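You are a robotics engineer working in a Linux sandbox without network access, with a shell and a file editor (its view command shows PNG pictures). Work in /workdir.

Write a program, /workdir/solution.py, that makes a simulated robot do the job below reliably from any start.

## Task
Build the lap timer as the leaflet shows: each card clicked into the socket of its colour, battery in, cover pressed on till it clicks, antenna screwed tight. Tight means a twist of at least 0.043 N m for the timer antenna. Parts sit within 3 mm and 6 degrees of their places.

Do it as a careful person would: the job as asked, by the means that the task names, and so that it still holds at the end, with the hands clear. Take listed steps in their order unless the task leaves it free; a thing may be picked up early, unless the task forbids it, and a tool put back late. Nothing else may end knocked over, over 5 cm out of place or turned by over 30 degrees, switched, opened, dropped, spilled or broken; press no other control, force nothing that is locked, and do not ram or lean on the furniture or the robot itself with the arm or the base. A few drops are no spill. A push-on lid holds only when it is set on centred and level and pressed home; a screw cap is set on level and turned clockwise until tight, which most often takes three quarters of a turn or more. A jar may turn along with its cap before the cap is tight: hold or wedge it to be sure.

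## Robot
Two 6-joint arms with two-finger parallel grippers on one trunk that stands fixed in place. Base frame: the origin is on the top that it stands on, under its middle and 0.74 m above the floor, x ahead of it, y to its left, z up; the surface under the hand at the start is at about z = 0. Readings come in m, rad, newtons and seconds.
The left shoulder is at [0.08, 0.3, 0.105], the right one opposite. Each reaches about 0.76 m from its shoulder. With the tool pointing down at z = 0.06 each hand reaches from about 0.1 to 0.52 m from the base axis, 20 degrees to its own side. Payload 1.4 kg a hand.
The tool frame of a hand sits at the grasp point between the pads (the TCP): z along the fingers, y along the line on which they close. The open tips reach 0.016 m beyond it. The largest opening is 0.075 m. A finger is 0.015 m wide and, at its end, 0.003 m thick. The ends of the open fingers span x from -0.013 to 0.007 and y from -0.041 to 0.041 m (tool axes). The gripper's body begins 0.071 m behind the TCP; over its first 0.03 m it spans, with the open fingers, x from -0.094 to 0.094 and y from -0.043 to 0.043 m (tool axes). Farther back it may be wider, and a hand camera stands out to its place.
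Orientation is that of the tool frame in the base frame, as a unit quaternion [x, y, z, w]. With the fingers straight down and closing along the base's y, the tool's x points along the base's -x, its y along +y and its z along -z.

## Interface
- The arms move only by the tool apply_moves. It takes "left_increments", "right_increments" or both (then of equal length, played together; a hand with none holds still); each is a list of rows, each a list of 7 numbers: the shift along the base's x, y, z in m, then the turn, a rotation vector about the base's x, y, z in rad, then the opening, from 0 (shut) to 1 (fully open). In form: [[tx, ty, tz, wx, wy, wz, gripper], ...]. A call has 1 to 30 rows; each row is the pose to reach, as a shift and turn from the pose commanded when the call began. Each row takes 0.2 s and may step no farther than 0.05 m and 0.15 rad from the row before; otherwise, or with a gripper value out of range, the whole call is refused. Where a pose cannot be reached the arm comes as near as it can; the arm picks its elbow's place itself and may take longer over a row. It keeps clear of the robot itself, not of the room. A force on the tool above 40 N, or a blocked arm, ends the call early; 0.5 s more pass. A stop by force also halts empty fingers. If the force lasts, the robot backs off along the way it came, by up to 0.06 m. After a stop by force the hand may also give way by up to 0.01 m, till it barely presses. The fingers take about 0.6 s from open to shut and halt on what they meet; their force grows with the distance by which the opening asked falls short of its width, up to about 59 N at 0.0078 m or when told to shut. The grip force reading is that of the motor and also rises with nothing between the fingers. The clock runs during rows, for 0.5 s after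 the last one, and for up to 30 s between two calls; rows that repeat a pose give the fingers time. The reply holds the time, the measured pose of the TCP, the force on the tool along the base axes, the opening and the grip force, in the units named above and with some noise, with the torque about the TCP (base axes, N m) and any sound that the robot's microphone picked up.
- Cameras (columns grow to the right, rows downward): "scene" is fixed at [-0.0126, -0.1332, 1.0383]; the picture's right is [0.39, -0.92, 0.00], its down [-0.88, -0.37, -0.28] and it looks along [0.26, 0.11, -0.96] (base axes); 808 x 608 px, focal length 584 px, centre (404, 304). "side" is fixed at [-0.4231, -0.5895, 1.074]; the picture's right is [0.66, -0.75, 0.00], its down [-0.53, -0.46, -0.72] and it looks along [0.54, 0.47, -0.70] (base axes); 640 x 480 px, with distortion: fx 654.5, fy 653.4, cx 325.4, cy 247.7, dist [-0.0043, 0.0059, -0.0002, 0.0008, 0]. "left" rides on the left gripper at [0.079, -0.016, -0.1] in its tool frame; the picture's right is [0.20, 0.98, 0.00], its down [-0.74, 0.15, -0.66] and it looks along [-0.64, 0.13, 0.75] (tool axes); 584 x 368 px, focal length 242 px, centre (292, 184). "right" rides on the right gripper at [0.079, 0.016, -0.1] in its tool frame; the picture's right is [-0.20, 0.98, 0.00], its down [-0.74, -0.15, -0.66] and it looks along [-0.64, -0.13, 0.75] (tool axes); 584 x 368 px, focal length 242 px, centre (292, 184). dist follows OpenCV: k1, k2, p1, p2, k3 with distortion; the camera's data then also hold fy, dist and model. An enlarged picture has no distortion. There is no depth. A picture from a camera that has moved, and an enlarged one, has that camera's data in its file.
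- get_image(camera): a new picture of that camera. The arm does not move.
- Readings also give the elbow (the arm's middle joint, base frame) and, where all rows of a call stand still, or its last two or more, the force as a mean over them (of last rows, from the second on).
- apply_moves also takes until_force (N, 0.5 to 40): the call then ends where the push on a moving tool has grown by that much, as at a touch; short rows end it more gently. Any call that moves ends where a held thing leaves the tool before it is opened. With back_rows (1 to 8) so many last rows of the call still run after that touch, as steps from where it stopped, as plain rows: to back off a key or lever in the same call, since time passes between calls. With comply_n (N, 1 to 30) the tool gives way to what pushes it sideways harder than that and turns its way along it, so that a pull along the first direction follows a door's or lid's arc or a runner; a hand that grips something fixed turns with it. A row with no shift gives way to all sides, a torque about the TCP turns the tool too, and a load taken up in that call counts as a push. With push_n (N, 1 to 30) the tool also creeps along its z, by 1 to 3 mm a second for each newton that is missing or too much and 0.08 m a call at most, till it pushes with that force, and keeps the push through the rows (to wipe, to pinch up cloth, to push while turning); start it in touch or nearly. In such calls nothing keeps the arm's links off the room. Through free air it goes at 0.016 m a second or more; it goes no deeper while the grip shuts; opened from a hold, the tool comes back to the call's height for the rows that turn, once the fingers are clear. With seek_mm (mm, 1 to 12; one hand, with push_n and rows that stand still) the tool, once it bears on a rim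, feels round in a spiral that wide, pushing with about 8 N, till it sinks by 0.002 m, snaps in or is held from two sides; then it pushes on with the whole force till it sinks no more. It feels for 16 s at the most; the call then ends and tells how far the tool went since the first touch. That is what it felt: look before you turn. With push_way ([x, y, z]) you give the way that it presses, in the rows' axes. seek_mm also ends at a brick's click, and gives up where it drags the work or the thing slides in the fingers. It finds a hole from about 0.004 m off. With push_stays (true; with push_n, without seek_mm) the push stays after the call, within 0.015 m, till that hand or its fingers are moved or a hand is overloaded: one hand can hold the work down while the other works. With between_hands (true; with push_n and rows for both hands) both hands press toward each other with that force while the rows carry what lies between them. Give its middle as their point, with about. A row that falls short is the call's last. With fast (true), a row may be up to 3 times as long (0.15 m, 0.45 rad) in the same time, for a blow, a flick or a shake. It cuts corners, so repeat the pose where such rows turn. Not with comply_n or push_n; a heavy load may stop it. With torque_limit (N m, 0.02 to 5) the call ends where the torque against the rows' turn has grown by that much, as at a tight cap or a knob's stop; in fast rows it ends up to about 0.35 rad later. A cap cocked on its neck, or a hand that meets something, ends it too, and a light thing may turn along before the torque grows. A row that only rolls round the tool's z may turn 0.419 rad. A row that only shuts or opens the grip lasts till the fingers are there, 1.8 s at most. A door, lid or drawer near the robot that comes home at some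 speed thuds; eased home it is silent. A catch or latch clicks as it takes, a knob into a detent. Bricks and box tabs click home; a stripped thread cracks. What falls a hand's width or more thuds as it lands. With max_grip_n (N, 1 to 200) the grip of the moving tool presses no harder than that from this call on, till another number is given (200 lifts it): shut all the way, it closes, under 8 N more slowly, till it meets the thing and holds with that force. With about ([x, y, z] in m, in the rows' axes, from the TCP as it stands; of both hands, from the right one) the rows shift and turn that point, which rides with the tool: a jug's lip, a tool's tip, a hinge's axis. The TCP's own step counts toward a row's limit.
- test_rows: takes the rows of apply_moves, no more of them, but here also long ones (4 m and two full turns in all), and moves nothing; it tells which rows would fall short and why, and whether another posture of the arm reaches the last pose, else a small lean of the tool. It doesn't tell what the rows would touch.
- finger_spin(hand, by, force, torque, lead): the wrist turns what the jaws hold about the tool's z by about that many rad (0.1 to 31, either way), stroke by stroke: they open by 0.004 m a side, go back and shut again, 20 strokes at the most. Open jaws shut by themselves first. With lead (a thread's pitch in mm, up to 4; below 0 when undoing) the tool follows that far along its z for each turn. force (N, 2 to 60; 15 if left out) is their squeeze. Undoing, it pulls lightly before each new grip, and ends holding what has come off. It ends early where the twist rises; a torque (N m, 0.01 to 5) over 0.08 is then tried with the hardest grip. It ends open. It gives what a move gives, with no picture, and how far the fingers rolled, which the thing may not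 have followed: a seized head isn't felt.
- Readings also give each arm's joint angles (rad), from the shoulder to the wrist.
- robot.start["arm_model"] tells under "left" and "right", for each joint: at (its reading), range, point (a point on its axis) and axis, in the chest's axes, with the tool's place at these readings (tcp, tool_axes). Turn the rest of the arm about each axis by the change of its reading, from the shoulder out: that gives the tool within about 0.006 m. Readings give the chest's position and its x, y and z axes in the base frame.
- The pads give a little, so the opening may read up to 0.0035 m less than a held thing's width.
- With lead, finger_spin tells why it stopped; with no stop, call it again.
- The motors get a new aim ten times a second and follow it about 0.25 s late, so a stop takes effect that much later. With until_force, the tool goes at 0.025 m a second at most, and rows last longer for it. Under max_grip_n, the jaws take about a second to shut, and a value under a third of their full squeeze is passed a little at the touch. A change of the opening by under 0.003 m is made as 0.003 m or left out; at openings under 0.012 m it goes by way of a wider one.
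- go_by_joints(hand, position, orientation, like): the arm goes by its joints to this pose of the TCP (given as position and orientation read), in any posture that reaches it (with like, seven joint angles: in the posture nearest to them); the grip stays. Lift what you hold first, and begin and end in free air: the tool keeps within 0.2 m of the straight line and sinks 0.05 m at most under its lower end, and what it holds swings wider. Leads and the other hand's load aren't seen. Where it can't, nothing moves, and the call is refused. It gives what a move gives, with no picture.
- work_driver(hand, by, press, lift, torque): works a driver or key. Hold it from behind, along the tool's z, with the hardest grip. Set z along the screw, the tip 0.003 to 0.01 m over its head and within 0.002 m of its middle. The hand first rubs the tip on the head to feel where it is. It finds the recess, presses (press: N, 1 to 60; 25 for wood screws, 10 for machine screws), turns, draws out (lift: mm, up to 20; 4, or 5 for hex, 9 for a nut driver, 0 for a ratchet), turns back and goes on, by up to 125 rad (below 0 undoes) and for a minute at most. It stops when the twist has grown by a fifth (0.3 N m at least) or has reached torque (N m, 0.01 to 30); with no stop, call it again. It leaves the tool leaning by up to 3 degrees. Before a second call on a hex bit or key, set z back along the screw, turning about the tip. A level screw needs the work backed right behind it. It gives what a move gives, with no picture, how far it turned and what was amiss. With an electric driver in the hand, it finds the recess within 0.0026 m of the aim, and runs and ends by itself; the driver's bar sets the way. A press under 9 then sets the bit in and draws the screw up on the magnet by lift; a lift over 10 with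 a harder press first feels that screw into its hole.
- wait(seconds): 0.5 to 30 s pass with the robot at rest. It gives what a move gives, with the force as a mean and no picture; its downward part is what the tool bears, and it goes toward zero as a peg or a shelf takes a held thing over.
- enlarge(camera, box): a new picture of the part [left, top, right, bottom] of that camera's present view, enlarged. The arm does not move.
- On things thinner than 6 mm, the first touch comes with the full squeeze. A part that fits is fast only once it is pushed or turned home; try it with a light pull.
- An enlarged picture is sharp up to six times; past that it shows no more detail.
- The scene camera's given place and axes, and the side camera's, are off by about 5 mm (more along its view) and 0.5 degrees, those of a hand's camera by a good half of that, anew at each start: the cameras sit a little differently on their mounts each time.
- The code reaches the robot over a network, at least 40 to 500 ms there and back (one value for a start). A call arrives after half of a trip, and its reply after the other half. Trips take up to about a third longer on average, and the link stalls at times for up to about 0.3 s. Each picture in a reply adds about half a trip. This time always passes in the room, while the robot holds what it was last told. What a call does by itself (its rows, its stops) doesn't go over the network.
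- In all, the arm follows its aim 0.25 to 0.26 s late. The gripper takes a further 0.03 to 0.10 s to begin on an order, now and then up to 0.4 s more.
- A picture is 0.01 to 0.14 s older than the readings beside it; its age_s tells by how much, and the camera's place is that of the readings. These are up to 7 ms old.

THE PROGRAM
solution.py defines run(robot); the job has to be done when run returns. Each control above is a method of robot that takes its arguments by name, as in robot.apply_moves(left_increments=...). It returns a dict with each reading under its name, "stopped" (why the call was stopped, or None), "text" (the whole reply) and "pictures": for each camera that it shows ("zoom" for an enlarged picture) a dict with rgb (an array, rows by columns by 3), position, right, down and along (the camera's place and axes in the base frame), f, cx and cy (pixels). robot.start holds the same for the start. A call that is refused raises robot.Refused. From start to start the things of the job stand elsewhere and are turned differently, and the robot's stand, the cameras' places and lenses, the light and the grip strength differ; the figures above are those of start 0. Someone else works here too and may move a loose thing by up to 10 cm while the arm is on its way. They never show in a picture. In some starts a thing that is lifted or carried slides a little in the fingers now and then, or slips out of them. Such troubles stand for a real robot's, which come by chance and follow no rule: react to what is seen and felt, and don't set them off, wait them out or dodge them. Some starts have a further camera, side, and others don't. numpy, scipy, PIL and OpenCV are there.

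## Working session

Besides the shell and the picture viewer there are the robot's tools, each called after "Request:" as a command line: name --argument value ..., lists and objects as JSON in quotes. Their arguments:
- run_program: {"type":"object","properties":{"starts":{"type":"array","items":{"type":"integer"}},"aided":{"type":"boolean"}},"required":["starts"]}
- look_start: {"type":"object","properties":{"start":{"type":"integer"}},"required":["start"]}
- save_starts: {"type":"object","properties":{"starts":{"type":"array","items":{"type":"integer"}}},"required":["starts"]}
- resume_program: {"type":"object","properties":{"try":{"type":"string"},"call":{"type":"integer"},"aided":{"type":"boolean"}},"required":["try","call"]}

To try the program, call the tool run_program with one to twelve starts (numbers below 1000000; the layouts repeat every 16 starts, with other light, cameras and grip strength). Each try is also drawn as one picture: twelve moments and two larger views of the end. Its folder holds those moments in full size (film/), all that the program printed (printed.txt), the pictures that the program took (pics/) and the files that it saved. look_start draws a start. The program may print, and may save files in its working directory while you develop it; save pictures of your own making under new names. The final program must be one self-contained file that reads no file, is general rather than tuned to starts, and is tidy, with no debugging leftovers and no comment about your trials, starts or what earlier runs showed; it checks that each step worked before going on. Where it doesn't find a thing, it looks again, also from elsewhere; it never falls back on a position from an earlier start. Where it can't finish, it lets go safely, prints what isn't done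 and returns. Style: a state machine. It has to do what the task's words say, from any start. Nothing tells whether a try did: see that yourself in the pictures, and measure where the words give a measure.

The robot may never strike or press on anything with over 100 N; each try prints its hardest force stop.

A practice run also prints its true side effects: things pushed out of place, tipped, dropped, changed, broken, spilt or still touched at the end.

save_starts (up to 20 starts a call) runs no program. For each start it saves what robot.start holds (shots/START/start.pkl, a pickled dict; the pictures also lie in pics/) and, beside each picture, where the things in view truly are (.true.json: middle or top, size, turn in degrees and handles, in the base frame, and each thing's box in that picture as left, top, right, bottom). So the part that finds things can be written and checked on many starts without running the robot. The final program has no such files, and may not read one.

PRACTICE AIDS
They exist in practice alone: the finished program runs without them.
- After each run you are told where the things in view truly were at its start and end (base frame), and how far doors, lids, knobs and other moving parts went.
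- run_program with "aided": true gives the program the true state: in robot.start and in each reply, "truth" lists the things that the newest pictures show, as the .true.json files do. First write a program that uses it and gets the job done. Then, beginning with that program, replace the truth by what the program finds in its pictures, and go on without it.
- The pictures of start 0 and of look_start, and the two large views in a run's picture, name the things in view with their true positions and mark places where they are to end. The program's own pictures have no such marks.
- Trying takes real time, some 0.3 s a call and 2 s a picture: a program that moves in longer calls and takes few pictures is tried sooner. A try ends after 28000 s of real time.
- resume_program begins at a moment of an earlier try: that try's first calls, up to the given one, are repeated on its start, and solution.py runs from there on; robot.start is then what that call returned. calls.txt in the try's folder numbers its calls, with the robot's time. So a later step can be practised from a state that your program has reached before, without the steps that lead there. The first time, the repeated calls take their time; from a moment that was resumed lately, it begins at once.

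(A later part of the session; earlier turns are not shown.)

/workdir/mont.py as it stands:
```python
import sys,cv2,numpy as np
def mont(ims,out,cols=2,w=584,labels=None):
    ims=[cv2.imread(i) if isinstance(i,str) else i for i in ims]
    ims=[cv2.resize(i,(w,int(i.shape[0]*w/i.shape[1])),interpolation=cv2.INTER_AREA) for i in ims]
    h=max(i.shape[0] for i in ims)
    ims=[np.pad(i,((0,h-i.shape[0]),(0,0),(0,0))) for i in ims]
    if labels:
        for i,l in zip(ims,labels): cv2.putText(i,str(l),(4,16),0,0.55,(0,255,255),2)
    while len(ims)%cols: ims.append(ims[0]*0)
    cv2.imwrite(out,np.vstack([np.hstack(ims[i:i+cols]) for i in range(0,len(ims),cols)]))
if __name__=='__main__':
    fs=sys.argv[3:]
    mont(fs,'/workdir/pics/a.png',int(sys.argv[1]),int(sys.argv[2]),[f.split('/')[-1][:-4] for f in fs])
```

```bash
cd /workdir; ls; ls dev; cat dev/base0.py; cat dev/e4.py
```

```text
dev
mont.py
pics
runs
shots
solution.py
start0
base0.py
bundle.py
e1.py
e2.py
e3.py
e4.py
h1.py
k1.py
poses.pkl
rect.py
t1.py
t2.py
timer.pkl
vis0.py
import numpy as np, cv2, time, pickle
from scipy.spatial.transform import Rotation as Ro
np.set_printoptions(precision=4,suppress=True,linewidth=200)
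def T(R=np.eye(3),p=(0,0,0)):
    M=np.eye(4); M[:3,:3]=R; M[:3,3]=p; return M
def rot(v): return Ro.from_rotvec(v).as_matrix()
def rv(R): return Ro.from_matrix(R).as_rotvec()
def Rx(a): return rot([a,0,0])
def Ry(a): return rot([0,a,0])
def Rz(a): return rot([0,0,a])
DOWN=np.diag([-1.,1,-1])
D=np.radians
LIM=np.array([[-2.583,3.019],[-1.536,2.059],[0.035,3.054],[-1.536,1.536],[0.035,3.107],[-2.059,2.059]])
def fk(q,side,frames=False):
    s=1 if side=='left' else -1
    F=[T(Rz(-s*q[0]),(0.06,0.3*s,0.105))]
    F.append(F[-1]@T(Ry(q[1]),(0.02,0,0)))
    F.append(F[-1]@T(Ry(q[2]),(0,0,0.264)))
    F.append(F[-1]@T(Ry(q[3]),(-0.06,0,0.245)))
    F.append(F[-1]@T(Rx(-s*(q[4]-np.pi/2)),(0,0,0.0739)))
    F.append(F[-1]@T(Rz(-s*q[5])))
    tool=F[-1]@T(p=(0.044,0,0.1663))
    return (tool,F) if frames else tool
def ik(M,side):
    s=1 if side=='left' else -1
    R=M[:3,:3]; W=M[:3,3]-R@[0.044,0,0.1663]-[0.06,0.3*s,0.105]
    az=np.arctan2(W[1],W[0]); A=Rz(-az)@R; z=A[:,2]
    pitch=np.arctan2(z[0],z[2])%(2*np.pi)
    b=np.arcsin(np.clip(-z[1],-1,1))
    B=Rx(-b)@Ry(-pitch)@A
    roll=np.arctan2(B[1,0],B[0,0])
    r=np.hypot(W[0],W[1])-0.02-0.0739*np.sin(pitch); h=W[2]-0.0739*np.cos(pitch)
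    l1,l2=0.264,np.hypot(0.06,0.245)
    c=(r*r+h*h-l1*l1-l2*l2)/(2*l1*l2)
    if abs(c)>1: return None
    e=np.arccos(c); q1=np.arctan2(r,h)-np.arctan2(l2*np.sin(e),l1+l2*c); q2=e+np.arctan2(0.06,0.245)
    return np.array([-s*az,q1,q2,pitch-q1-q2,np.pi/2-s*b,-s*roll])
def margin(q): return -1 if q is None else float(np.min(np.minimum(q-LIM[:,0],LIM[:,1]-q)))
class Arm:
    def __init__(s,robot,side):
        s.r=robot; s.side=side; s.read(robot.start); s.cmd=s.pose.copy(); s.g=s.width/0.075
    def read(s,r):
        s.last=r
        s.pose=T(Ro.from_quat(r[s.side+'_orientation']).as_matrix(),r[s.side+'_position'])
        s.q=np.delete(r[s.side+'_joint angles'],2); s.width=r[s.side+'_width']; s.force=np.array(r[s.side+'_force'])
    def notes(s):
        return [l for l in s.last['text'].split('\n') if not l.startswith(('left_','right_','chest','clock')) and 'joints allow' not in l]
    def rows(s,poses,g=None,**kw):
        if g is not None: s.g=g
        for i in range(0,len(poses),30):
            ch=poses[i:i+30]
            rows=[[*map(float,P[:3,3]-s.cmd[:3,3]),*map(float,rv(P[:3,:3]@s.cmd[:3,:3].T)),float(min(1,s.g))] for P in ch]
            r=s.r.apply_moves(**{s.side+'_increments':rows},**kw); s.read(r)
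            if s.notes(): print('   note',s.notes(),r['stopped'])
            if r['stopped'] or 'out of reach' in r['text']:
                s.cmd=s.pose.copy(); return r
            s.cmd=ch[-1].copy()
        return r
    def line(s,P,step=0.025,g=None,hold=0,**kw):
        d=P[:3,3]-s.cmd[:3,3]; w=rv(P[:3,:3]@s.cmd[:3,:3].T)
        n=int(max(1,np.ceil(np.linalg.norm(d)/step),np.ceil(np.linalg.norm(w)/0.12)))
        return s.rows([T(rot(w*k/n)@s.cmd[:3,:3],s.cmd[:3,3]+d*k/n) for k in range(1,n+1)]+[P]*hold,g,**kw)
    def shift(s,d,**kw): return s.line(T(p=d)@s.cmd,**kw)
    def grip(s,g,n=2,**kw): return s.rows([s.cmd]*n,g,**kw)
    def goto(s,P):
        q=ik(P,s.side)
        r=s.r.go_by_joints(hand=s.side,position=list(map(float,P[:3,3])),orientation=list(map(float,Ro.from_matrix(P[:3,:3]).as_quat())),like=list(map(float,np.insert(q,2,0))))
        s.read(r); s.cmd=P.copy()
        if s.notes(): print('   note',s.notes(),r['stopped'])
        return r
    def err(s,P=None):
        P=s.cmd if P is None else P
        return np.r_[1000*(s.pose[:3,3]-P[:3,3]),np.degrees(rv(s.pose[:3,:3]@P[:3,:3].T))].round(1)
def proj(p,x):
    d=np.asarray(x)-p['position']; z=d@p['along']
    return np.stack([p['cx']+p['f']*(d@p['right'])/z, p['cy']+p['f']*(d@p['down'])/z],-1)
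def zoom(robot,cam,p,x,size):
    u=proj(p,x); h,w=p['rgb'].shape[:2]
    r=size/2*p['f']/((np.asarray(x)-p['position'])@p['along'])
    b=[int(max(0,u[0]-r*w/h)),int(max(0,u[1]-r)),int(min(w,u[0]+r*w/h)),int(min(h,u[1]+r))]
    return robot.enlarge(camera=cam,box=b)['pictures']['zoom']
def run(robot):
    out=[]
    for side,p in (('left',[0.27,0.15,0.11]),('right',[0.25,-0.05,0.13])):
        A=Arm(robot,side); s=1 if side=='left' else -1
        A.goto(T(Rz(-0.6*s)@DOWN,p)); q0=ik(A.cmd,side); rng=np.random.default_rng(0); q=q0.copy()
        seq=[0.03,0,0,0.035,0.04,0.042,0.044,0.04,0.035,0.03,0.025,0.02,0.015,0.01,0.005,0,-0.005,-0.01,-0.03,-0.03,-0.03,0,0.005,0.01]
        for v in seq:
            q=q0+v*np.array([1,-1,1,-1,1,1]); A.rows([fk(q,side)])
            out.append((side,v,A.q-q0,A.force,A.last['clock']))
        A.goto(fk([-0.8,-0.6,1.9,1.2,1.57,0],side))
    pickle.dump(out,open('data.pkl','wb'))
```

```bash
cd /workdir; cat dev/vis0.py; cat dev/t2.py; cat dev/bundle.py; cat dev/k1.py
```

```text
from base0 import *
from scipy.spatial import ConvexHull
MM=1e-3
BENCH=np.array([170.,140.,105.])
def inv(M): return T(M[:3,:3].T,-M[:3,:3].T@M[:3,3])
def carry(M,pts): return np.asarray(pts)@M[:3,:3].T+M[:3,3]
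def ramp(x,lo,hi): return np.clip((x-lo)/(hi-lo),0,1)
HUES={'red':(-3,22,.2),'orange':(45,24,.22),'yellow':(80,17,.27),'gold':(75,22,.27),'green':(145,30,.15),'board':(150,45,.08),'blue':(-128,30,.15),'purple':(-58,30,.15)}
def likeness(rgb,paint):
    r,g,b=np.moveaxis(rgb+8,-1,0)
    u,v=(r-g)/(r+g),(g-b)/(g+b)
    c=np.hypot(u,v); light=rgb.mean(-1)/BENCH.mean()
    if paint in HUES:
        hue,wide,least=HUES[paint]
        off=np.abs((np.degrees(np.arctan2(v,u))-hue+180)%360-180)
        return ramp(off,wide+8,wide-4)*ramp(c,least-.04,least+.06)
    if paint=='black': return ramp(light,.8,.55)*ramp(c,.2,.12)
    if paint=='white': return ramp(light,.75,1.1)*ramp(c,.16,.11)
    if paint=='grey': return ramp(light,.4,.6)*ramp(c,.13,.08)
    raise KeyError(paint)
class Solid:
    def __init__(s,corners,paint,radius=0.,edges=True):
        s.corners=np.asarray(corners,float); s.paint=paint; s.radius=radius
        hull=ConvexHull(s.corners)
        _,first,face=np.unique(hull.equations.round(5),axis=0,return_index=True,return_inverse=True)
        s.planes=hull.equations[first]; s.edges=[]
        for i,(tri,near) in enumerate(zip(hull.simplices,hull.neighbors)):
            for k,j in enumerate(near):
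                if edges and j>i and face[i]!=face[j]:
                    a,b=s.corners[np.delete(tri,k)]
                    s.edges.append((a,b,s.planes[face[i],:3],s.planes[face[j],:3]))
def box(x,y,z,paint,radius=0.,edges=True):
    span=[(lo+radius,hi-radius) for lo,hi in (x,y,z)]
    return Solid([[i*MM,j*MM,k*MM] for i in span[0] for j in span[1] for k in span[2]],paint,radius*MM,edges)
def drum(x,r,z,paint,radius=0.,n=16,edges=True):
    a=np.arange(n)*2*np.pi/n
    return Solid([[(x+(r-radius)*np.cos(t))*MM,(r-radius)*np.sin(t)*MM,k*MM] for t in a for k in (z[0]+radius,z[1]-radius)],paint,radius*MM,edges)
class Model:
    def __init__(s,solids,spacing=1.5*MM):
        s.solids=solids; s.paints=np.array([o.paint for o in solids]+['']); rows=[]
        for k,o in enumerate(solids):
            for a,b,n0,n1 in o.edges:
                length=np.linalg.norm(b-a)
                if length<1.5*MM: continue
                n=int(np.clip(length/spacing,1,24))
                rows+=[[*(a+(b-a)*(i+1)/(n+1)),*((b-a)/length),*n0,*n1,o.radius,k] for i in range(n)]
        rows=np.array(rows).reshape(-1,14)
        s.pts,s.dirs,s.n0,s.n1=rows[:,:3],rows[:,3:6],rows[:,6:9],rows[:,9:12]; s.radius=rows[:,12]; s.owner=rows[:,13].astype(int)
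    def cast(s,eye,pts,grow=0.):
        ray=pts-eye; best=np.full(len(pts),np.inf); who=np.full(len(pts),-1)
        for k,o in enumerate(s.solids):
            slope=ray@o.planes[:,:3].T; gap=0.75*o.radius+grow-o.planes[:,3]-o.planes[:,:3]@eye
            t=gap/np.where(np.abs(slope)<1e-12,1e-12,slope)
            near=np.where(slope<0,t,-np.inf).max(1); far=np.where(slope>=0,t,np.inf).min(1)
            hit=(near<far)&(near>0)&(near<best)
            best[hit]=near[hit]; who[hit]=k
        return who,best
    def outline(s,eye):
        ray=s.pts-eye
        i=np.nonzero(np.sum(ray*s.n0,1)*np.sum(ray*s.n1,1)<0)[0]
        out=np.cross(s.dirs[i],ray[i]); out/=np.linalg.norm(out,axis=1)[:,None]
        out*=np.sign(np.sum(out*(s.n0[i]+s.n1[i]),1))[:,None]
        pts=s.pts[i]+out*s.radius[i,None]
        inner,_=s.cast(eye,pts-out*(0.5*MM+.25*s.radius[i,None])); outer,_=s.cast(eye,pts+out*0.6*MM)
        ok=(inner==s.owner[i])&(s.paints[inner]!=s.paints[outer])
        return pts[ok],s.dirs[i][ok],out[ok],s.paints[inner][ok],s.paints[outer][ok],i[ok]
class View:
    def __init__(s,pic,gains):
        s.raw=pic['rgb']
        s.rgb=cv2.GaussianBlur((pic['rgb']*gains).astype(np.float32),(0,0),0.8)
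        s.f=pic['f']; s.centre=np.array([pic['cx'],pic['cy']]); s.size=np.array(s.rgb.shape[1::-1])
        R=Ro.from_matrix(np.array([pic['right'],pic['down'],pic['along']]).T).as_matrix()
        s.pose=T(R,pic['position'])
    def pixel(s,X): return s.centre+s.f*X[...,:2]/np.maximum(X[...,2:],1e-3)
    def inside(s,u,edge=2): return np.all((u>edge)&(u<s.size-edge),-1)
    def colours(s,u):
        u=(u-.5).astype(np.float32)
        return cv2.remap(s.rgb,u[...,0],u[...,1],cv2.INTER_LINEAR,borderMode=cv2.BORDER_REPLICATE)
def edges_seen(view,model,M,reach,screens=()):
    """M: model in camera. Returns camera points, image normals, measured offsets (px), weights"""
    pts,dirs,out,inner,outer,idx=model.outline(inv(M)[:3,3])
    X=carry(M,pts); u=view.pixel(X)
    ok=view.inside(u,4)&(X[:,2]>0.02)
    for other,N,grow in screens:
        B=inv(N); ok&=other.cast(B[:3,3],carry(B,X),grow)[1]>1+ (0.0)
    X,u,inner,outer,idx=X[ok],u[ok],inner[ok],outer[ok],idx[ok]
    if len(X)<6: return None
    t=view.pixel(X+1e-4*dirs[ok]@M[:3,:3].T)-u; t/=np.linalg.norm(t,axis=1)[:,None]+1e-12
    n=t@[[0,1],[-1,0]]
    n*=np.sign(np.sum(n*(view.pixel(X+1e-4*out[ok]@M[:3,:3].T)-u),1))[:,None]
    far=int(np.clip(reach*view.f/np.median(X[:,2]),3,60)); s=np.arange(-far-3,far+4)
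    line=u[:,None]+n[:,None]*s[None,:,None]
    col=sum(view.colours(line+k*t[:,None]) for k in (-1.5,0,1.5))/3
    step=np.linalg.norm(col[:,2:]-col[:,:-2],axis=-1)[:,1:-1]
    before,after=col[:,:-6]*.5+col[:,1:-5]*.5,col[:,6:]*.5+col[:,5:-1]*.5
    gate=np.zeros(before.shape[:2])
    for p in set(inner):
        k=inner==p; a=likeness(before[k],p); b=likeness(after[k],p)
        gate[k]=a*(1-.85*b)
    for p in set(outer)-{''}:
        k=outer==p; gate[k]*=.4+.6*likeness(after[k],p)
    mid=step[:,1:-1]; peak=(mid>=step[:,:-2])&(mid>step[:,2:])
    power=np.minimum(mid/(12+.12*before.mean(-1)),1)*gate*peak*view.inside(line[:,3:-3],2)
    j=np.argmax(power*np.exp(-.5*(s[3:-3]/far)**2)*(1+mid/200),1); i=np.arange(len(j))
    a,b,c=step[i,j],step[i,j+1],step[i,j+2]
    off=s[3:-3][j]+np.clip(.5*(a-c)/np.minimum(a-2*b+c,-1e-6),-.5,.5)
    return X,n,off,power[i,j],idx,u
def jac(view,M,X,n):
    g=np.c_[n,-np.sum(n*X[:,:2],1)/X[:,2]]*view.f/X[:,2:]
    g=g@M[:3,:3]; return np.c_[g,np.cross(carry(inv(M),X),g)],g
def twist(d): return T(rot(d[3:]),d[:3])
def fit(view,model,M,reach=(4,3,2,1.2,.8,.8),sigma=(10,10,10,.2,.2,.2),screens=(),prior=None):
    prior=M if prior is None else prior
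    W=1/(np.array(sigma)*[MM,MM,MM,1,1,1])
    for r in reach:
        e=edges_seen(view,model,M,r*MM,screens)
        if e is None: return M,0.,0
        X,n,off,w,_,u=e
        J,_=jac(view,M,X,n); px=view.f/np.median(X[:,2])*MM
        E=inv(prior)@M; e0=np.r_[E[:3,3],rv(E[:3,:3])]
        d=np.zeros(6); tol=max(.7,.2*px)
        for c in np.geomspace(max(tol,r*px*.7),tol,6):
            k=w/(1+((off-J@d)/c)**2)**2/(c*c*4)
            d=np.linalg.solve(J.T@(J*k[:,None])+np.diag(W**2),J.T@(k*off)-W**2*e0)
        M=M@twist(d)
    good=(w>.15)&(np.abs(off-J@d)<max(1.2,.35*px))
    return M,good.mean(),good.sum()
def draw(view,model,M,im=None,screens=(),reach=1):
    im=view.raw[...,::-1].copy() if im is None else im
    e=edges_seen(view,model,M,reach*MM,screens)
    if e is None: return im
    X,n,off,w,_,u=e
    for a,o,k in zip(u,off,w):
        cv2.circle(im,tuple(((a-.5)*16).astype(int)),12,(255,255,0) if k>.15 and abs(o)<1.2 else (255,0,255),-1,cv2.LINE_AA,4)
    return im
def balance(pic):
    c=pic['rgb'][::3,::3].reshape(-1,3).astype(float)+1
    u,v=(c[:,0]-c[:,1])/(c[:,0]+c[:,1]),(c[:,1]-c[:,2])/(c[:,1]+c[:,2])
    k=(np.abs(u-.08)<.07)&(np.abs(v-.14)<.08)&(c[:,1]>70)
    return BENCH/np.median(c[k],0)
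def grid(half,res):
    nx,ny=(int(round(h/res)) for h in half)
    xs,ys=np.meshgrid(np.arange(-nx,nx+1)*res,np.arange(-ny,ny+1)*res)
    return np.stack([xs,ys,0*xs],-1)
def search(view,cam,model,centre,half,attitudes,res,keep=1):
    """cam: camera pose in world. Model origin is slid over the level plane through centre."""
    span=max(np.linalg.norm(o.corners,axis=1).max() for o in model.solids)+8*MM
    cell=grid((span,span),res); area=grid(np.add(half,cell[-1,-1,0]),res)+centre
    X=carry(inv(cam),area); u=view.pixel(X)
    rgb=view.colours(u); seen=view.inside(u)&(X[...,2]>0.02)
    maps={p:(likeness(rgb,p)*seen).astype(np.float32) for p in set(model.paints[:-1])}
    main=model.paints[0]; scores=[]
    for R in attitudes:
        B=inv(T(R,centre)); who=model.cast(carry(B,cam[:3,3]),carry(B,cell.reshape(-1,3)+centre))[0].reshape(cell.shape[:2])
        paint=model.paints[who]
        def share(p,mask): return cv2.matchTemplate(maps[p],(mask/max(mask.sum(),1)).astype(np.float32),cv2.TM_CCORR)
        k=2*int(np.ceil(4*MM/res))+1
        ring=(cv2.dilate((who>=0).astype(np.uint8),np.ones((k,k),np.uint8))>0)&(paint!=main)
        score=np.maximum(share(main,paint==main)-share(main,ring),0)
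        for p in set(paint.ravel())-{'',main}: score=score*(.4+.6*share(p,paint==p))
        scores.append(score)
    scores=np.array(scores); best=scores.max(0); found=[]; m=cell.shape[0]//2
    for _ in range(keep):
        j,i=np.unravel_index(best.argmax(),best.shape)
        found.append((float(best[j,i]),T(attitudes[scores[:,j,i].argmax()],area[j+m,i+m])))
        cv2.circle(best,(int(i),int(j)),int(12*MM/res),0.,-1)
    return found
from bundle import *
d=pickle.load(open('../runs/006_start7/data.pkl','rb')); poses=pickle.load(open('poses.pkl','rb'))
P=dict(pl=130,pw=38,pz=4,t0=-92,t1=106,tw=27,tz=15,e0=-124,e1=120,ew=16,ez=7,l0=-88,l1=102,lw=22.5,lz=20,bz=11,s0=-68,pitch=26,sx=5.2,sw=15.2,sz=20,b0=52,b1=99,bw=12.6,bh=19,px=-108,pr=8,ph=18,cz=12)
def builder(P):
    p=type('P',(),P)
    S=[box((-p.pl,p.pl),(-p.pw,p.pw),(0,p.pz),'grey',.3)]
    for x,y in (((p.t0,p.t1),(-p.tw,-p.lw)),((p.t0,p.t1),(p.lw,p.tw)),((p.t0,p.l0),(-p.tw,p.tw)),((p.l1,p.t1),(-p.tw,p.tw))): S.append(box(x,y,(p.pz,p.tz),'black',.8))
    for x,y in (((p.l0-1.7,p.l1+1.7),(-p.lw-1.7,-p.lw)),((p.l0-1.7,p.l1+1.7),(p.lw,p.lw+1.7)),((p.l0-1.7,p.l0),(-p.lw,p.lw)),((p.l1,p.l1+1.7),(-p.lw,p.lw))): S.append(box(x,y,(p.bz,p.lz),'black',.3))
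    S+=[box((p.e0,p.t0),(-p.ew,p.ew),(p.pz,p.ez),'black',.5),box((p.t1,p.e1),(-p.ew,p.ew),(p.pz,p.ez),'black',.5),box((p.l0,p.l1),(-p.lw,p.lw),(p.pz,p.bz),'board',0,False)]
    for k,c in enumerate(['red','yellow','green','blue','white']):
        w=p.sw+3.5*(k==4); x=p.s0+p.pitch*k
        S.append(box((x-p.sx,x+p.sx),(-w,w),(p.bz,p.sz),c,.5))
    for x in ((p.b0-2,p.b0),(p.b1,p.b1+2)): S.append(box(x,(-p.bw-2,p.bw+2),(p.bz,p.bh),'black',.2))
    for x in ((p.b0,p.b0+12),(p.b1-12,p.b1)):
        for y in ((-p.bw-2,-p.bw),(p.bw,p.bw+2)): S.append(box(x,y,(p.bz,p.bh),'black',.2))
    S.append(drum(p.px,p.pr,(p.ez,p.ph),'black',.5))
    for k,y in enumerate((-9,8,-7,10)):
        x=p.s0+p.pitch*(k+.5); S.append(box((x-2,x+2),(y-2,y+2),(p.bz,p.cz),'grey'))
    return Model(S)
if __name__=='__main__':
    views={i:View(d[i]['pic'],balance(d[i]['pic'])) for i in poses}
    W=views[3].pose@poses[3]
    for i in (0,1,2): views[i]=View(d[i]['pic'],balance(d[3]['pic'])); poses[i]=inv(views[i].pose)@W
    d2=pickle.load(open('../runs/009_start7/data.pkl','rb'))
    m=builder(P)
    for i in (0,4,6,7):
        v=View(d2[i]['pic'],balance(d2[i]['pic'])); views[100+i]=v
        s,W=search(v,v.pose,m,np.array([0.247,0.285,0.002]),(0.015,0.015),[Rz(D(-89))],1*MM)[0]
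        poses[100+i],q,n=fit(v,m,inv(v.pose)@W,reach=(6,4,3,2,1.5,1.5),sigma=(20,20,20,.1,.1,.1)); print(i,q,n)
    m=bundle(builder,P,views,poses,fixed=('pitch',))
    pickle.dump((P,poses),open('timer.pkl','wb'))
    mont([draw(views[i],m,poses[i]) for i in (0,87,100,106)],'../pics/a.png',2,808)
from vis0 import *
import sys; sys.path.append("/workdir")
from mont import mont
def bundle(builder,P,views,poses,fixed=(),iters=(3,3,2.5,2,2,1.5,1.2,1,1),screens=None,sig=(20,20,20,.1,.1,.1),prior_sigma=3.):
    names=[k for k in P if k not in fixed]; P0=dict(P)
    for reach in iters:
        m=builder(P); dP=[]
        for k in names:
            m2=builder({**P,k:P[k]+0.01})
            # point motion through the owner's corner motion (least squares affine per solid)
            dd=np.zeros_like(m.pts); dr=np.zeros(len(m.pts))
            for j,(a,b) in enumerate(zip(m.solids,m2.solids)):
                o=m.owner==j
                if not o.any(): continue
                A=np.linalg.lstsq(np.c_[a.corners,np.ones(len(a.corners))],(b.corners-a.corners)/0.01,rcond=None)[0]
                dd[o]=np.c_[m.pts[o],np.ones(o.sum())]@A; dr[o]=(b.radius-a.radius)/0.01
            dP.append((dd,dr))
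        H=np.eye(len(names))/prior_sigma**2; gsum=np.array([(P0[k]-P[k])/prior_sigma**2 for k in names]); tot=[]
        for i,v in views.items():
            sc=screens[i] if screens else ()
            poses[i],q,_=fit(v,m,poses[i],reach=(reach,),sigma=sig,screens=sc); tot.append(q)
            e=edges_seen(v,m,poses[i],reach*MM,sc)
            if e is None: continue
            X,n,off,w,idx,u=e; J,g=jac(v,poses[i],X,n)
            K=np.array([np.sum(g*a[idx],1)+b[idx]*np.linalg.norm(g,axis=1) for a,b in dP]).T
            c=max(.8,reach*.5*v.f/np.median(X[:,2])*MM); k=w/(1+(off/c)**2)
            A=J.T@(J*k[:,None])+np.diag(1/(np.array(sig)*[MM,MM,MM,1,1,1])**2); B=J.T@(K*k[:,None]); Ai=np.linalg.inv(A)
            H+=K.T@(K*k[:,None])-B.T@Ai@B; gsum+=K.T@(k*off)-B.T@Ai@(J.T@(k*off))
        d=np.linalg.solve(H,gsum)
        for k,x in zip(names,d): P[k]+=x
    sd=np.sqrt(np.diag(np.linalg.inv(H)))
    print('quality',np.mean(tot).round(3),{k:(round(float(P[k]),2),round(float(s),2)) for k,s in zip(names,sd)})
    return builder(P)
from vis0 import *
from scipy.optimize import least_squares
d=pickle.load(open('../runs/006_start7/data.pkl','rb')); P,poses=pickle.load(open('timer.pkl','rb'))
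I=[i for i in poses if 10<i<100]
Q=np.array([ik(d[i]['pose'],'left') for i in I]); Qr=np.array([d[i]['q'] for i in I])
print('ik vs q',np.abs(Q-Qr).max(0))
mounts=[inv(d[i]['pose'])@View(d[i]['pic'],1).pose for i in I]
MOUNT=T(Ro.from_matrix([m[:3,:3] for m in mounts]).mean().as_matrix(),np.mean([m[:3,3] for m in mounts],0)); print(MOUNT,np.std([m[:3,3] for m in mounts],0))
def gravity(q,side='left'):
    t,F=fk(q,side,True); s=1 if side=='left' else -1
    coms=[(1,(0,0,0.13),1.2),(2,(-0.05,0,0.12),0.9),(3,(0,0,0.05),0.45),(4,(0,0,0.03),0.4),(5,(0,0,0.08),0.6)]
    tau=np.zeros(6); axes=[F[0][:3,2]*-s,F[1][:3,1],F[2][:3,1],F[3][:3,1],F[4][:3,0]*-s,F[5][:3,2]*-s]
    for k,c,m in coms:
        x=carry(F[k],c)
        for j in range(k+1): tau[j]+=axes[j]@np.cross(x-F[j][:3,3],[0,0,-9.81*m])
    return tau
G=np.array([gravity(q) for q in Qr]); print(G.mean(0),G.std(0))
S=np.sign(np.vstack([Qr[:1]-ik(T(DOWN,[0.3,0.25,0.14]),'left'),np.diff(Qr,axis=0)]))
def res(x,use):
    W=T(Rz(x[2]-np.pi/2),[0.25+x[0],0.285+x[1],0.0025]); out=[]
    for n,i in enumerate(I):
        q=Qr[n]; dq=x[3:9]+use[0]*x[15:21]*G[n]+use[1]*x[21:27]*S[n]+use[2]*x[27:33]*np.tanh(G[n]/0.1)+use[3]*x[33:39]*(q-Qr.mean(0))+use[4]*(x[39:45]*np.sin(q)+x[45:51]*np.cos(q))
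        C=fk(q+dq,'left')@MOUNT@twist(x[9:15])
        E=inv(W)@C@poses[i]
        out.append(np.r_[E[:3,3]*1000,np.degrees(rv(E[:3,:3]))*3])
    return np.array(out)
for use in [(0,0,0,0,0),(1,0,0,0,0),(0,1,0,0,0),(1,1,0,0,0),(1,0,1,0,0),(1,1,1,0,0),(1,0,0,1,0),(1,1,1,1,0),(1,1,1,1,1)]:
    sg=np.r_[.02,.02,.05,[.05]*6,[.003]*3,[.005]*3,[.03]*36]
    r=least_squares(lambda x:np.r_[res(x,use).ravel(),x/sg],np.zeros(51)); x=r.x
    print(use,res(x,use).std(0).round(2)/[1,1,1,3,3,3]); print('   W',x[:3],'off',np.degrees(x[3:9]).round(2),'cam',(x[9:12]*1000).round(1),np.degrees(x[12:15]).round(2))
    for k,nm in enumerate(['flex','dir','gsign','scale']):
        if use[k]: print('   ',nm,np.degrees(x[15+6*k:21+6*k]).round(2))
```

```bash
cd /workdir; python3 -c "
import pickle,numpy as np
np.set_printoptions(precision=1,suppress=True,linewidth=200)
for s in (7,13):
    d=pickle.load(open(f'runs/010_start{s}/data.pkl','rb'))
    sg=np.array([1,-1,1,-1,1,1])
    for a,b in zip(d[:24],d[24:]):
        print('%5.0f'%(a[1]*1000),' '.join('%5.1f'%x for x in a[2]*sg*1000),'|',' '.join('%5.1f'%x for x in a[3]),'||',' '.join('%5.1f'%x for x in b[2]*sg*1000),'|',' '.join('%5.1f'%x for x in b[3]),'%.1f'%a[4])
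    print()
"
```

```text
   30  23.7  21.4  21.8  27.0  19.2  22.7 |   2.1  -0.6   1.5 ||  26.1  17.8  20.3  27.1  22.2  23.1 |   1.3   0.4   0.3 2.2
    0   3.7  10.4   9.8   3.0   2.2   6.7 |  -0.5  -0.1  -0.1 ||   5.1  10.8   8.3   1.1   3.2   4.1 |  -1.2  -1.2   0.3 3.1
    0   3.7  10.4   8.8   3.0   2.2   6.7 |  -1.4   0.4  -1.1 ||   5.1  10.8   8.3   1.1   5.2   4.1 |  -2.8  -2.5  -0.9 4.0
   35  31.7  31.4  34.8  36.0  31.2  33.7 |   2.8  -1.1   1.3 ||  31.1  22.8  27.3  32.1  31.2  32.1 |  -0.2  -0.7  -1.5 4.9
   40  35.7  31.4  35.8  36.0  29.2  36.7 |   1.2  -0.3   1.0 ||  34.1  24.8  27.3  32.1  29.2  32.1 |   1.1   1.7   0.7 5.8
   42  40.7  35.4  39.8  38.0  40.2  41.7 |   0.2  -0.2  -1.0 ||  38.1  29.8  34.3  39.1  36.2  34.1 |   1.4   2.0   0.0 6.7
   44  43.7  36.4  39.8  38.0  40.2  41.7 |   1.0  -1.3  -1.1 ||  41.1  34.8  41.3  41.1  36.2  36.1 |   0.9  -0.6  -1.4 7.6
   40  42.7  36.4  39.8  38.0  40.2  41.7 |   0.9  -1.3   0.9 ||  40.1  34.8  41.3  41.1  36.2  36.1 |   1.9   1.5   0.6 8.6
   35  38.7  35.4  39.8  36.0  40.2  40.7 |  -0.9  -0.2  -0.8 ||  38.1  33.8  37.3  32.1  35.2  34.1 |   0.3   0.1  -0.5 9.5
   30  33.7  33.4  34.8  29.0  35.2  36.7 |  -1.8   0.3  -1.7 ||  36.1  33.8  36.3  30.1  36.2  34.1 |  -1.4  -1.2  -0.6 10.4
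   25  33.7  33.4  34.8  29.0  35.2  36.7 |  -1.1  -0.3  -1.6 ||  31.1  31.8  34.3  27.1  31.2  29.1 |  -0.3  -0.4  -1.8 11.3
   20  24.7  31.4  32.8  29.0  28.2  29.7 |  -1.2   0.9  -1.9 ||  24.1  29.8  32.3  27.1  26.2  25.1 |  -1.5  -0.8  -0.8 12.2
   15  17.7  22.4  21.8  19.0  21.2  17.7 |  -2.2   1.3  -1.3 ||  20.1  26.8  30.3  27.1  24.2  23.1 |  -1.9  -1.6  -0.7 13.1
   10  14.7  16.4  14.8  12.0  12.2  12.7 |  -1.1  -0.2  -0.8 ||  13.1  19.8  20.3  18.1  14.2  18.1 |  -0.8  -1.8  -1.4 14.1
    5  10.7  12.4   8.8   5.0  10.2  12.7 |  -1.3   0.1  -0.2 ||  10.1  12.8  11.3   8.1  12.2  11.1 |  -1.5  -0.3   0.3 15.0
    0   5.7   9.4   6.8   3.0   5.2   6.7 |  -2.1   0.2  -1.6 ||   6.1  12.8   9.3   6.1  10.2   9.1 |  -0.8  -1.6  -0.7 15.9
   -5   0.7   9.4   4.8   3.0   5.2   3.7 |  -1.6   0.3  -0.4 ||  -1.9   6.8   6.3   2.1   0.2   2.1 |  -1.2  -1.1  -1.5 16.8
  -10  -8.3  -3.6  -4.2  -8.0  -4.8 -10.3 |  -0.8   1.3  -0.9 ||  -8.9  -3.2  -4.7  -7.9  -4.8  -5.9 |  -1.2  -1.0  -0.3 17.8
  -30 -25.3 -20.6 -23.2 -25.0 -22.8 -27.3 |  -1.3  -0.1   0.4 || -26.9 -15.2 -14.7 -19.9 -24.8 -23.9 |  -2.1  -1.6  -1.4 18.7
  -30 -25.3 -20.6 -23.2 -27.0 -22.8 -27.3 |  -0.8   0.5  -0.7 || -26.9 -15.2 -14.7 -17.9 -22.8 -21.9 |  -1.5  -1.6  -0.8 19.6
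  -30 -25.3 -20.6 -23.2 -27.0 -22.8 -27.3 |  -1.9   0.3   0.1 || -26.9 -15.2 -14.7 -17.9 -22.8 -21.9 |  -1.8  -1.2  -1.3 20.5
    0 -10.3 -17.6 -12.2  -8.0  -6.8 -10.3 |   1.8   0.0   0.6 ||  -7.9 -10.2  -7.7  -0.9  -4.8  -5.9 |   2.1   1.7   1.5 21.4
    5  -3.3  -4.6  -5.2  -2.0  -3.8  -5.3 |   0.5  -0.5   0.0 ||  -3.9  -8.2  -7.7  -0.9  -3.8  -3.9 |   2.2   0.9   1.6 22.3
   10   7.7  -1.6   1.8   5.0   5.2   3.7 |   1.7  -1.2   1.5 ||   6.1  -1.2   2.3   4.1   7.2   1.1 |   2.6   2.2   1.0 23.2

   30  26.7  21.4  21.8  26.0  22.2  26.7 |   2.5  -1.9  -0.3 ||  22.1  17.8  22.3  27.1  24.2  25.1 |   1.0   1.4   1.5 2.2
    0   2.7  10.4   8.8   5.0   7.2   6.7 |  -2.4   1.7  -0.8 ||   5.1  12.8   9.3   4.1   5.2   6.1 |  -1.0  -1.1  -0.2 3.1
    0   0.7   9.4   8.8   3.0   5.2   5.7 |  -2.5   0.2  -0.5 ||   5.1  12.8   9.3   4.1   5.2   6.1 |  -1.3  -0.5  -1.0 4.1
   35  31.7  19.4  23.8  29.0  28.2  31.7 |   1.7  -0.4   0.6 ||  27.1  20.8  29.3  30.1  28.2  27.1 |   0.9   1.2  -0.3 5.0
   40  36.7  31.4  35.8  36.0  33.2  33.7 |   1.5  -1.0   1.3 ||  36.1  27.8  36.3  36.1  35.2  32.1 |   2.2   1.3   0.8 5.9
   42  36.7  31.4  35.8  36.0  33.2  33.7 |   1.0  -0.6   1.2 ||  36.1  29.8  37.3  36.1  35.2  32.1 |   1.6   1.6   1.5 6.8
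   44  38.7  31.4  35.8  36.0  33.2  34.7 |   1.1  -0.5   0.4 ||  40.1  29.8  37.3  36.1  35.2  34.1 |   1.1   0.8   0.7 7.8
   40  38.7  31.4  35.8  36.0  33.2  34.7 |   0.9  -1.1   0.7 ||  40.1  29.8  37.3  37.1  35.2  34.1 |   1.0   1.5   0.8 8.7
   35  36.7  31.4  34.8  34.0  31.2  34.7 |  -0.6   0.4  -0.9 ||  38.1  31.8  39.3  37.1  35.2  34.1 |   1.1   0.9   0.1 9.6
   30  35.7  31.4  34.8  34.0  33.2  34.7 |  -0.2  -0.8  -0.1 ||  34.1  29.8  37.3  30.1  33.2  32.1 |  -1.0  -1.2  -0.8 10.5
   25  26.7  29.4  34.8  29.0  28.2  27.7 |  -1.6   0.4   0.2 ||  31.1  31.8  37.3  30.1  29.2  29.1 |  -0.5  -1.2  -1.4 11.4
   20  23.7  28.4  28.8  24.0  24.2  27.7 |  -1.2   1.0  -0.7 ||  22.1  31.8  32.3  25.1  22.2  22.1 |  -1.2  -2.2  -1.0 12.4
   15  16.7  22.4  20.8  19.0  21.2  19.7 |  -1.5   1.0  -1.0 ||  19.1  24.8  22.3  22.1  22.2  20.1 |  -0.6  -0.6   0.0 13.5
   10  12.7  21.4  18.8  17.0  19.2  13.7 |  -1.1   1.2  -0.7 ||  13.1  15.8  15.3  13.1  19.2  16.1 |  -1.0  -0.2   0.4 14.4
    5   5.7  14.4  13.8  12.0  10.2   8.7 |  -1.1  -0.1  -0.9 ||  10.1  17.8  15.3  13.1  14.2  15.1 |  -1.0  -1.3  -0.4 15.3
    0   2.7   3.4   6.8   1.0   7.2   8.7 |  -1.2   0.4  -0.5 ||   3.1   6.8   6.3   1.1   5.2   4.1 |  -1.0  -1.8  -1.3 16.2
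   -5   0.7   2.4   1.8  -4.0   5.2   1.7 |  -0.8   1.0  -0.7 ||  -0.9   6.8   6.3   2.1   5.2   2.1 |   0.2   0.5  -0.5 17.2
  -10  -6.3  -4.6  -5.2  -9.0  -3.8  -3.3 |  -1.0   1.1  -0.7 ||  -5.9   1.8   1.3  -4.9  -3.8  -2.9 |  -1.1   0.3  -1.2 18.1
  -30 -29.3 -22.6 -25.2 -29.0 -24.8 -22.3 |  -1.3  -0.1  -0.5 || -26.9 -15.2 -14.7 -19.9 -22.8 -21.9 |  -3.3  -2.4  -1.0 19.1
  -30 -29.3 -22.6 -25.2 -29.0 -24.8 -22.3 |  -2.0   1.2   0.2 || -26.9 -15.2 -14.7 -19.9 -22.8 -21.9 |  -1.6  -1.2  -1.0 20.0
  -30 -29.3 -22.6 -25.2 -29.0 -24.8 -22.3 |  -0.9   0.7  -0.5 || -26.9 -15.2 -14.7 -19.9 -22.8 -21.9 |  -1.2  -1.2   0.0 20.9
    0  -4.3 -10.6  -9.2  -4.0  -3.8  -3.3 |   2.0  -1.2   0.3 ||  -5.9 -14.2  -5.7  -2.9  -4.8  -7.9 |   1.2   2.0   0.7 21.8
    5  -4.3  -8.6  -7.2  -4.0  -3.8  -3.3 |   1.7  -1.0   0.4 ||   1.1 -10.2  -0.7   2.1  -1.8  -2.9 |  -0.3  -0.9  -0.4 22.8
   10   2.7   3.4   2.8   3.0   0.2   1.7 |   2.9  -0.7   0.4 ||   6.1  -7.2   1.3   4.1   2.2  -0.9 |   1.3   1.9   1.7 23.7
```

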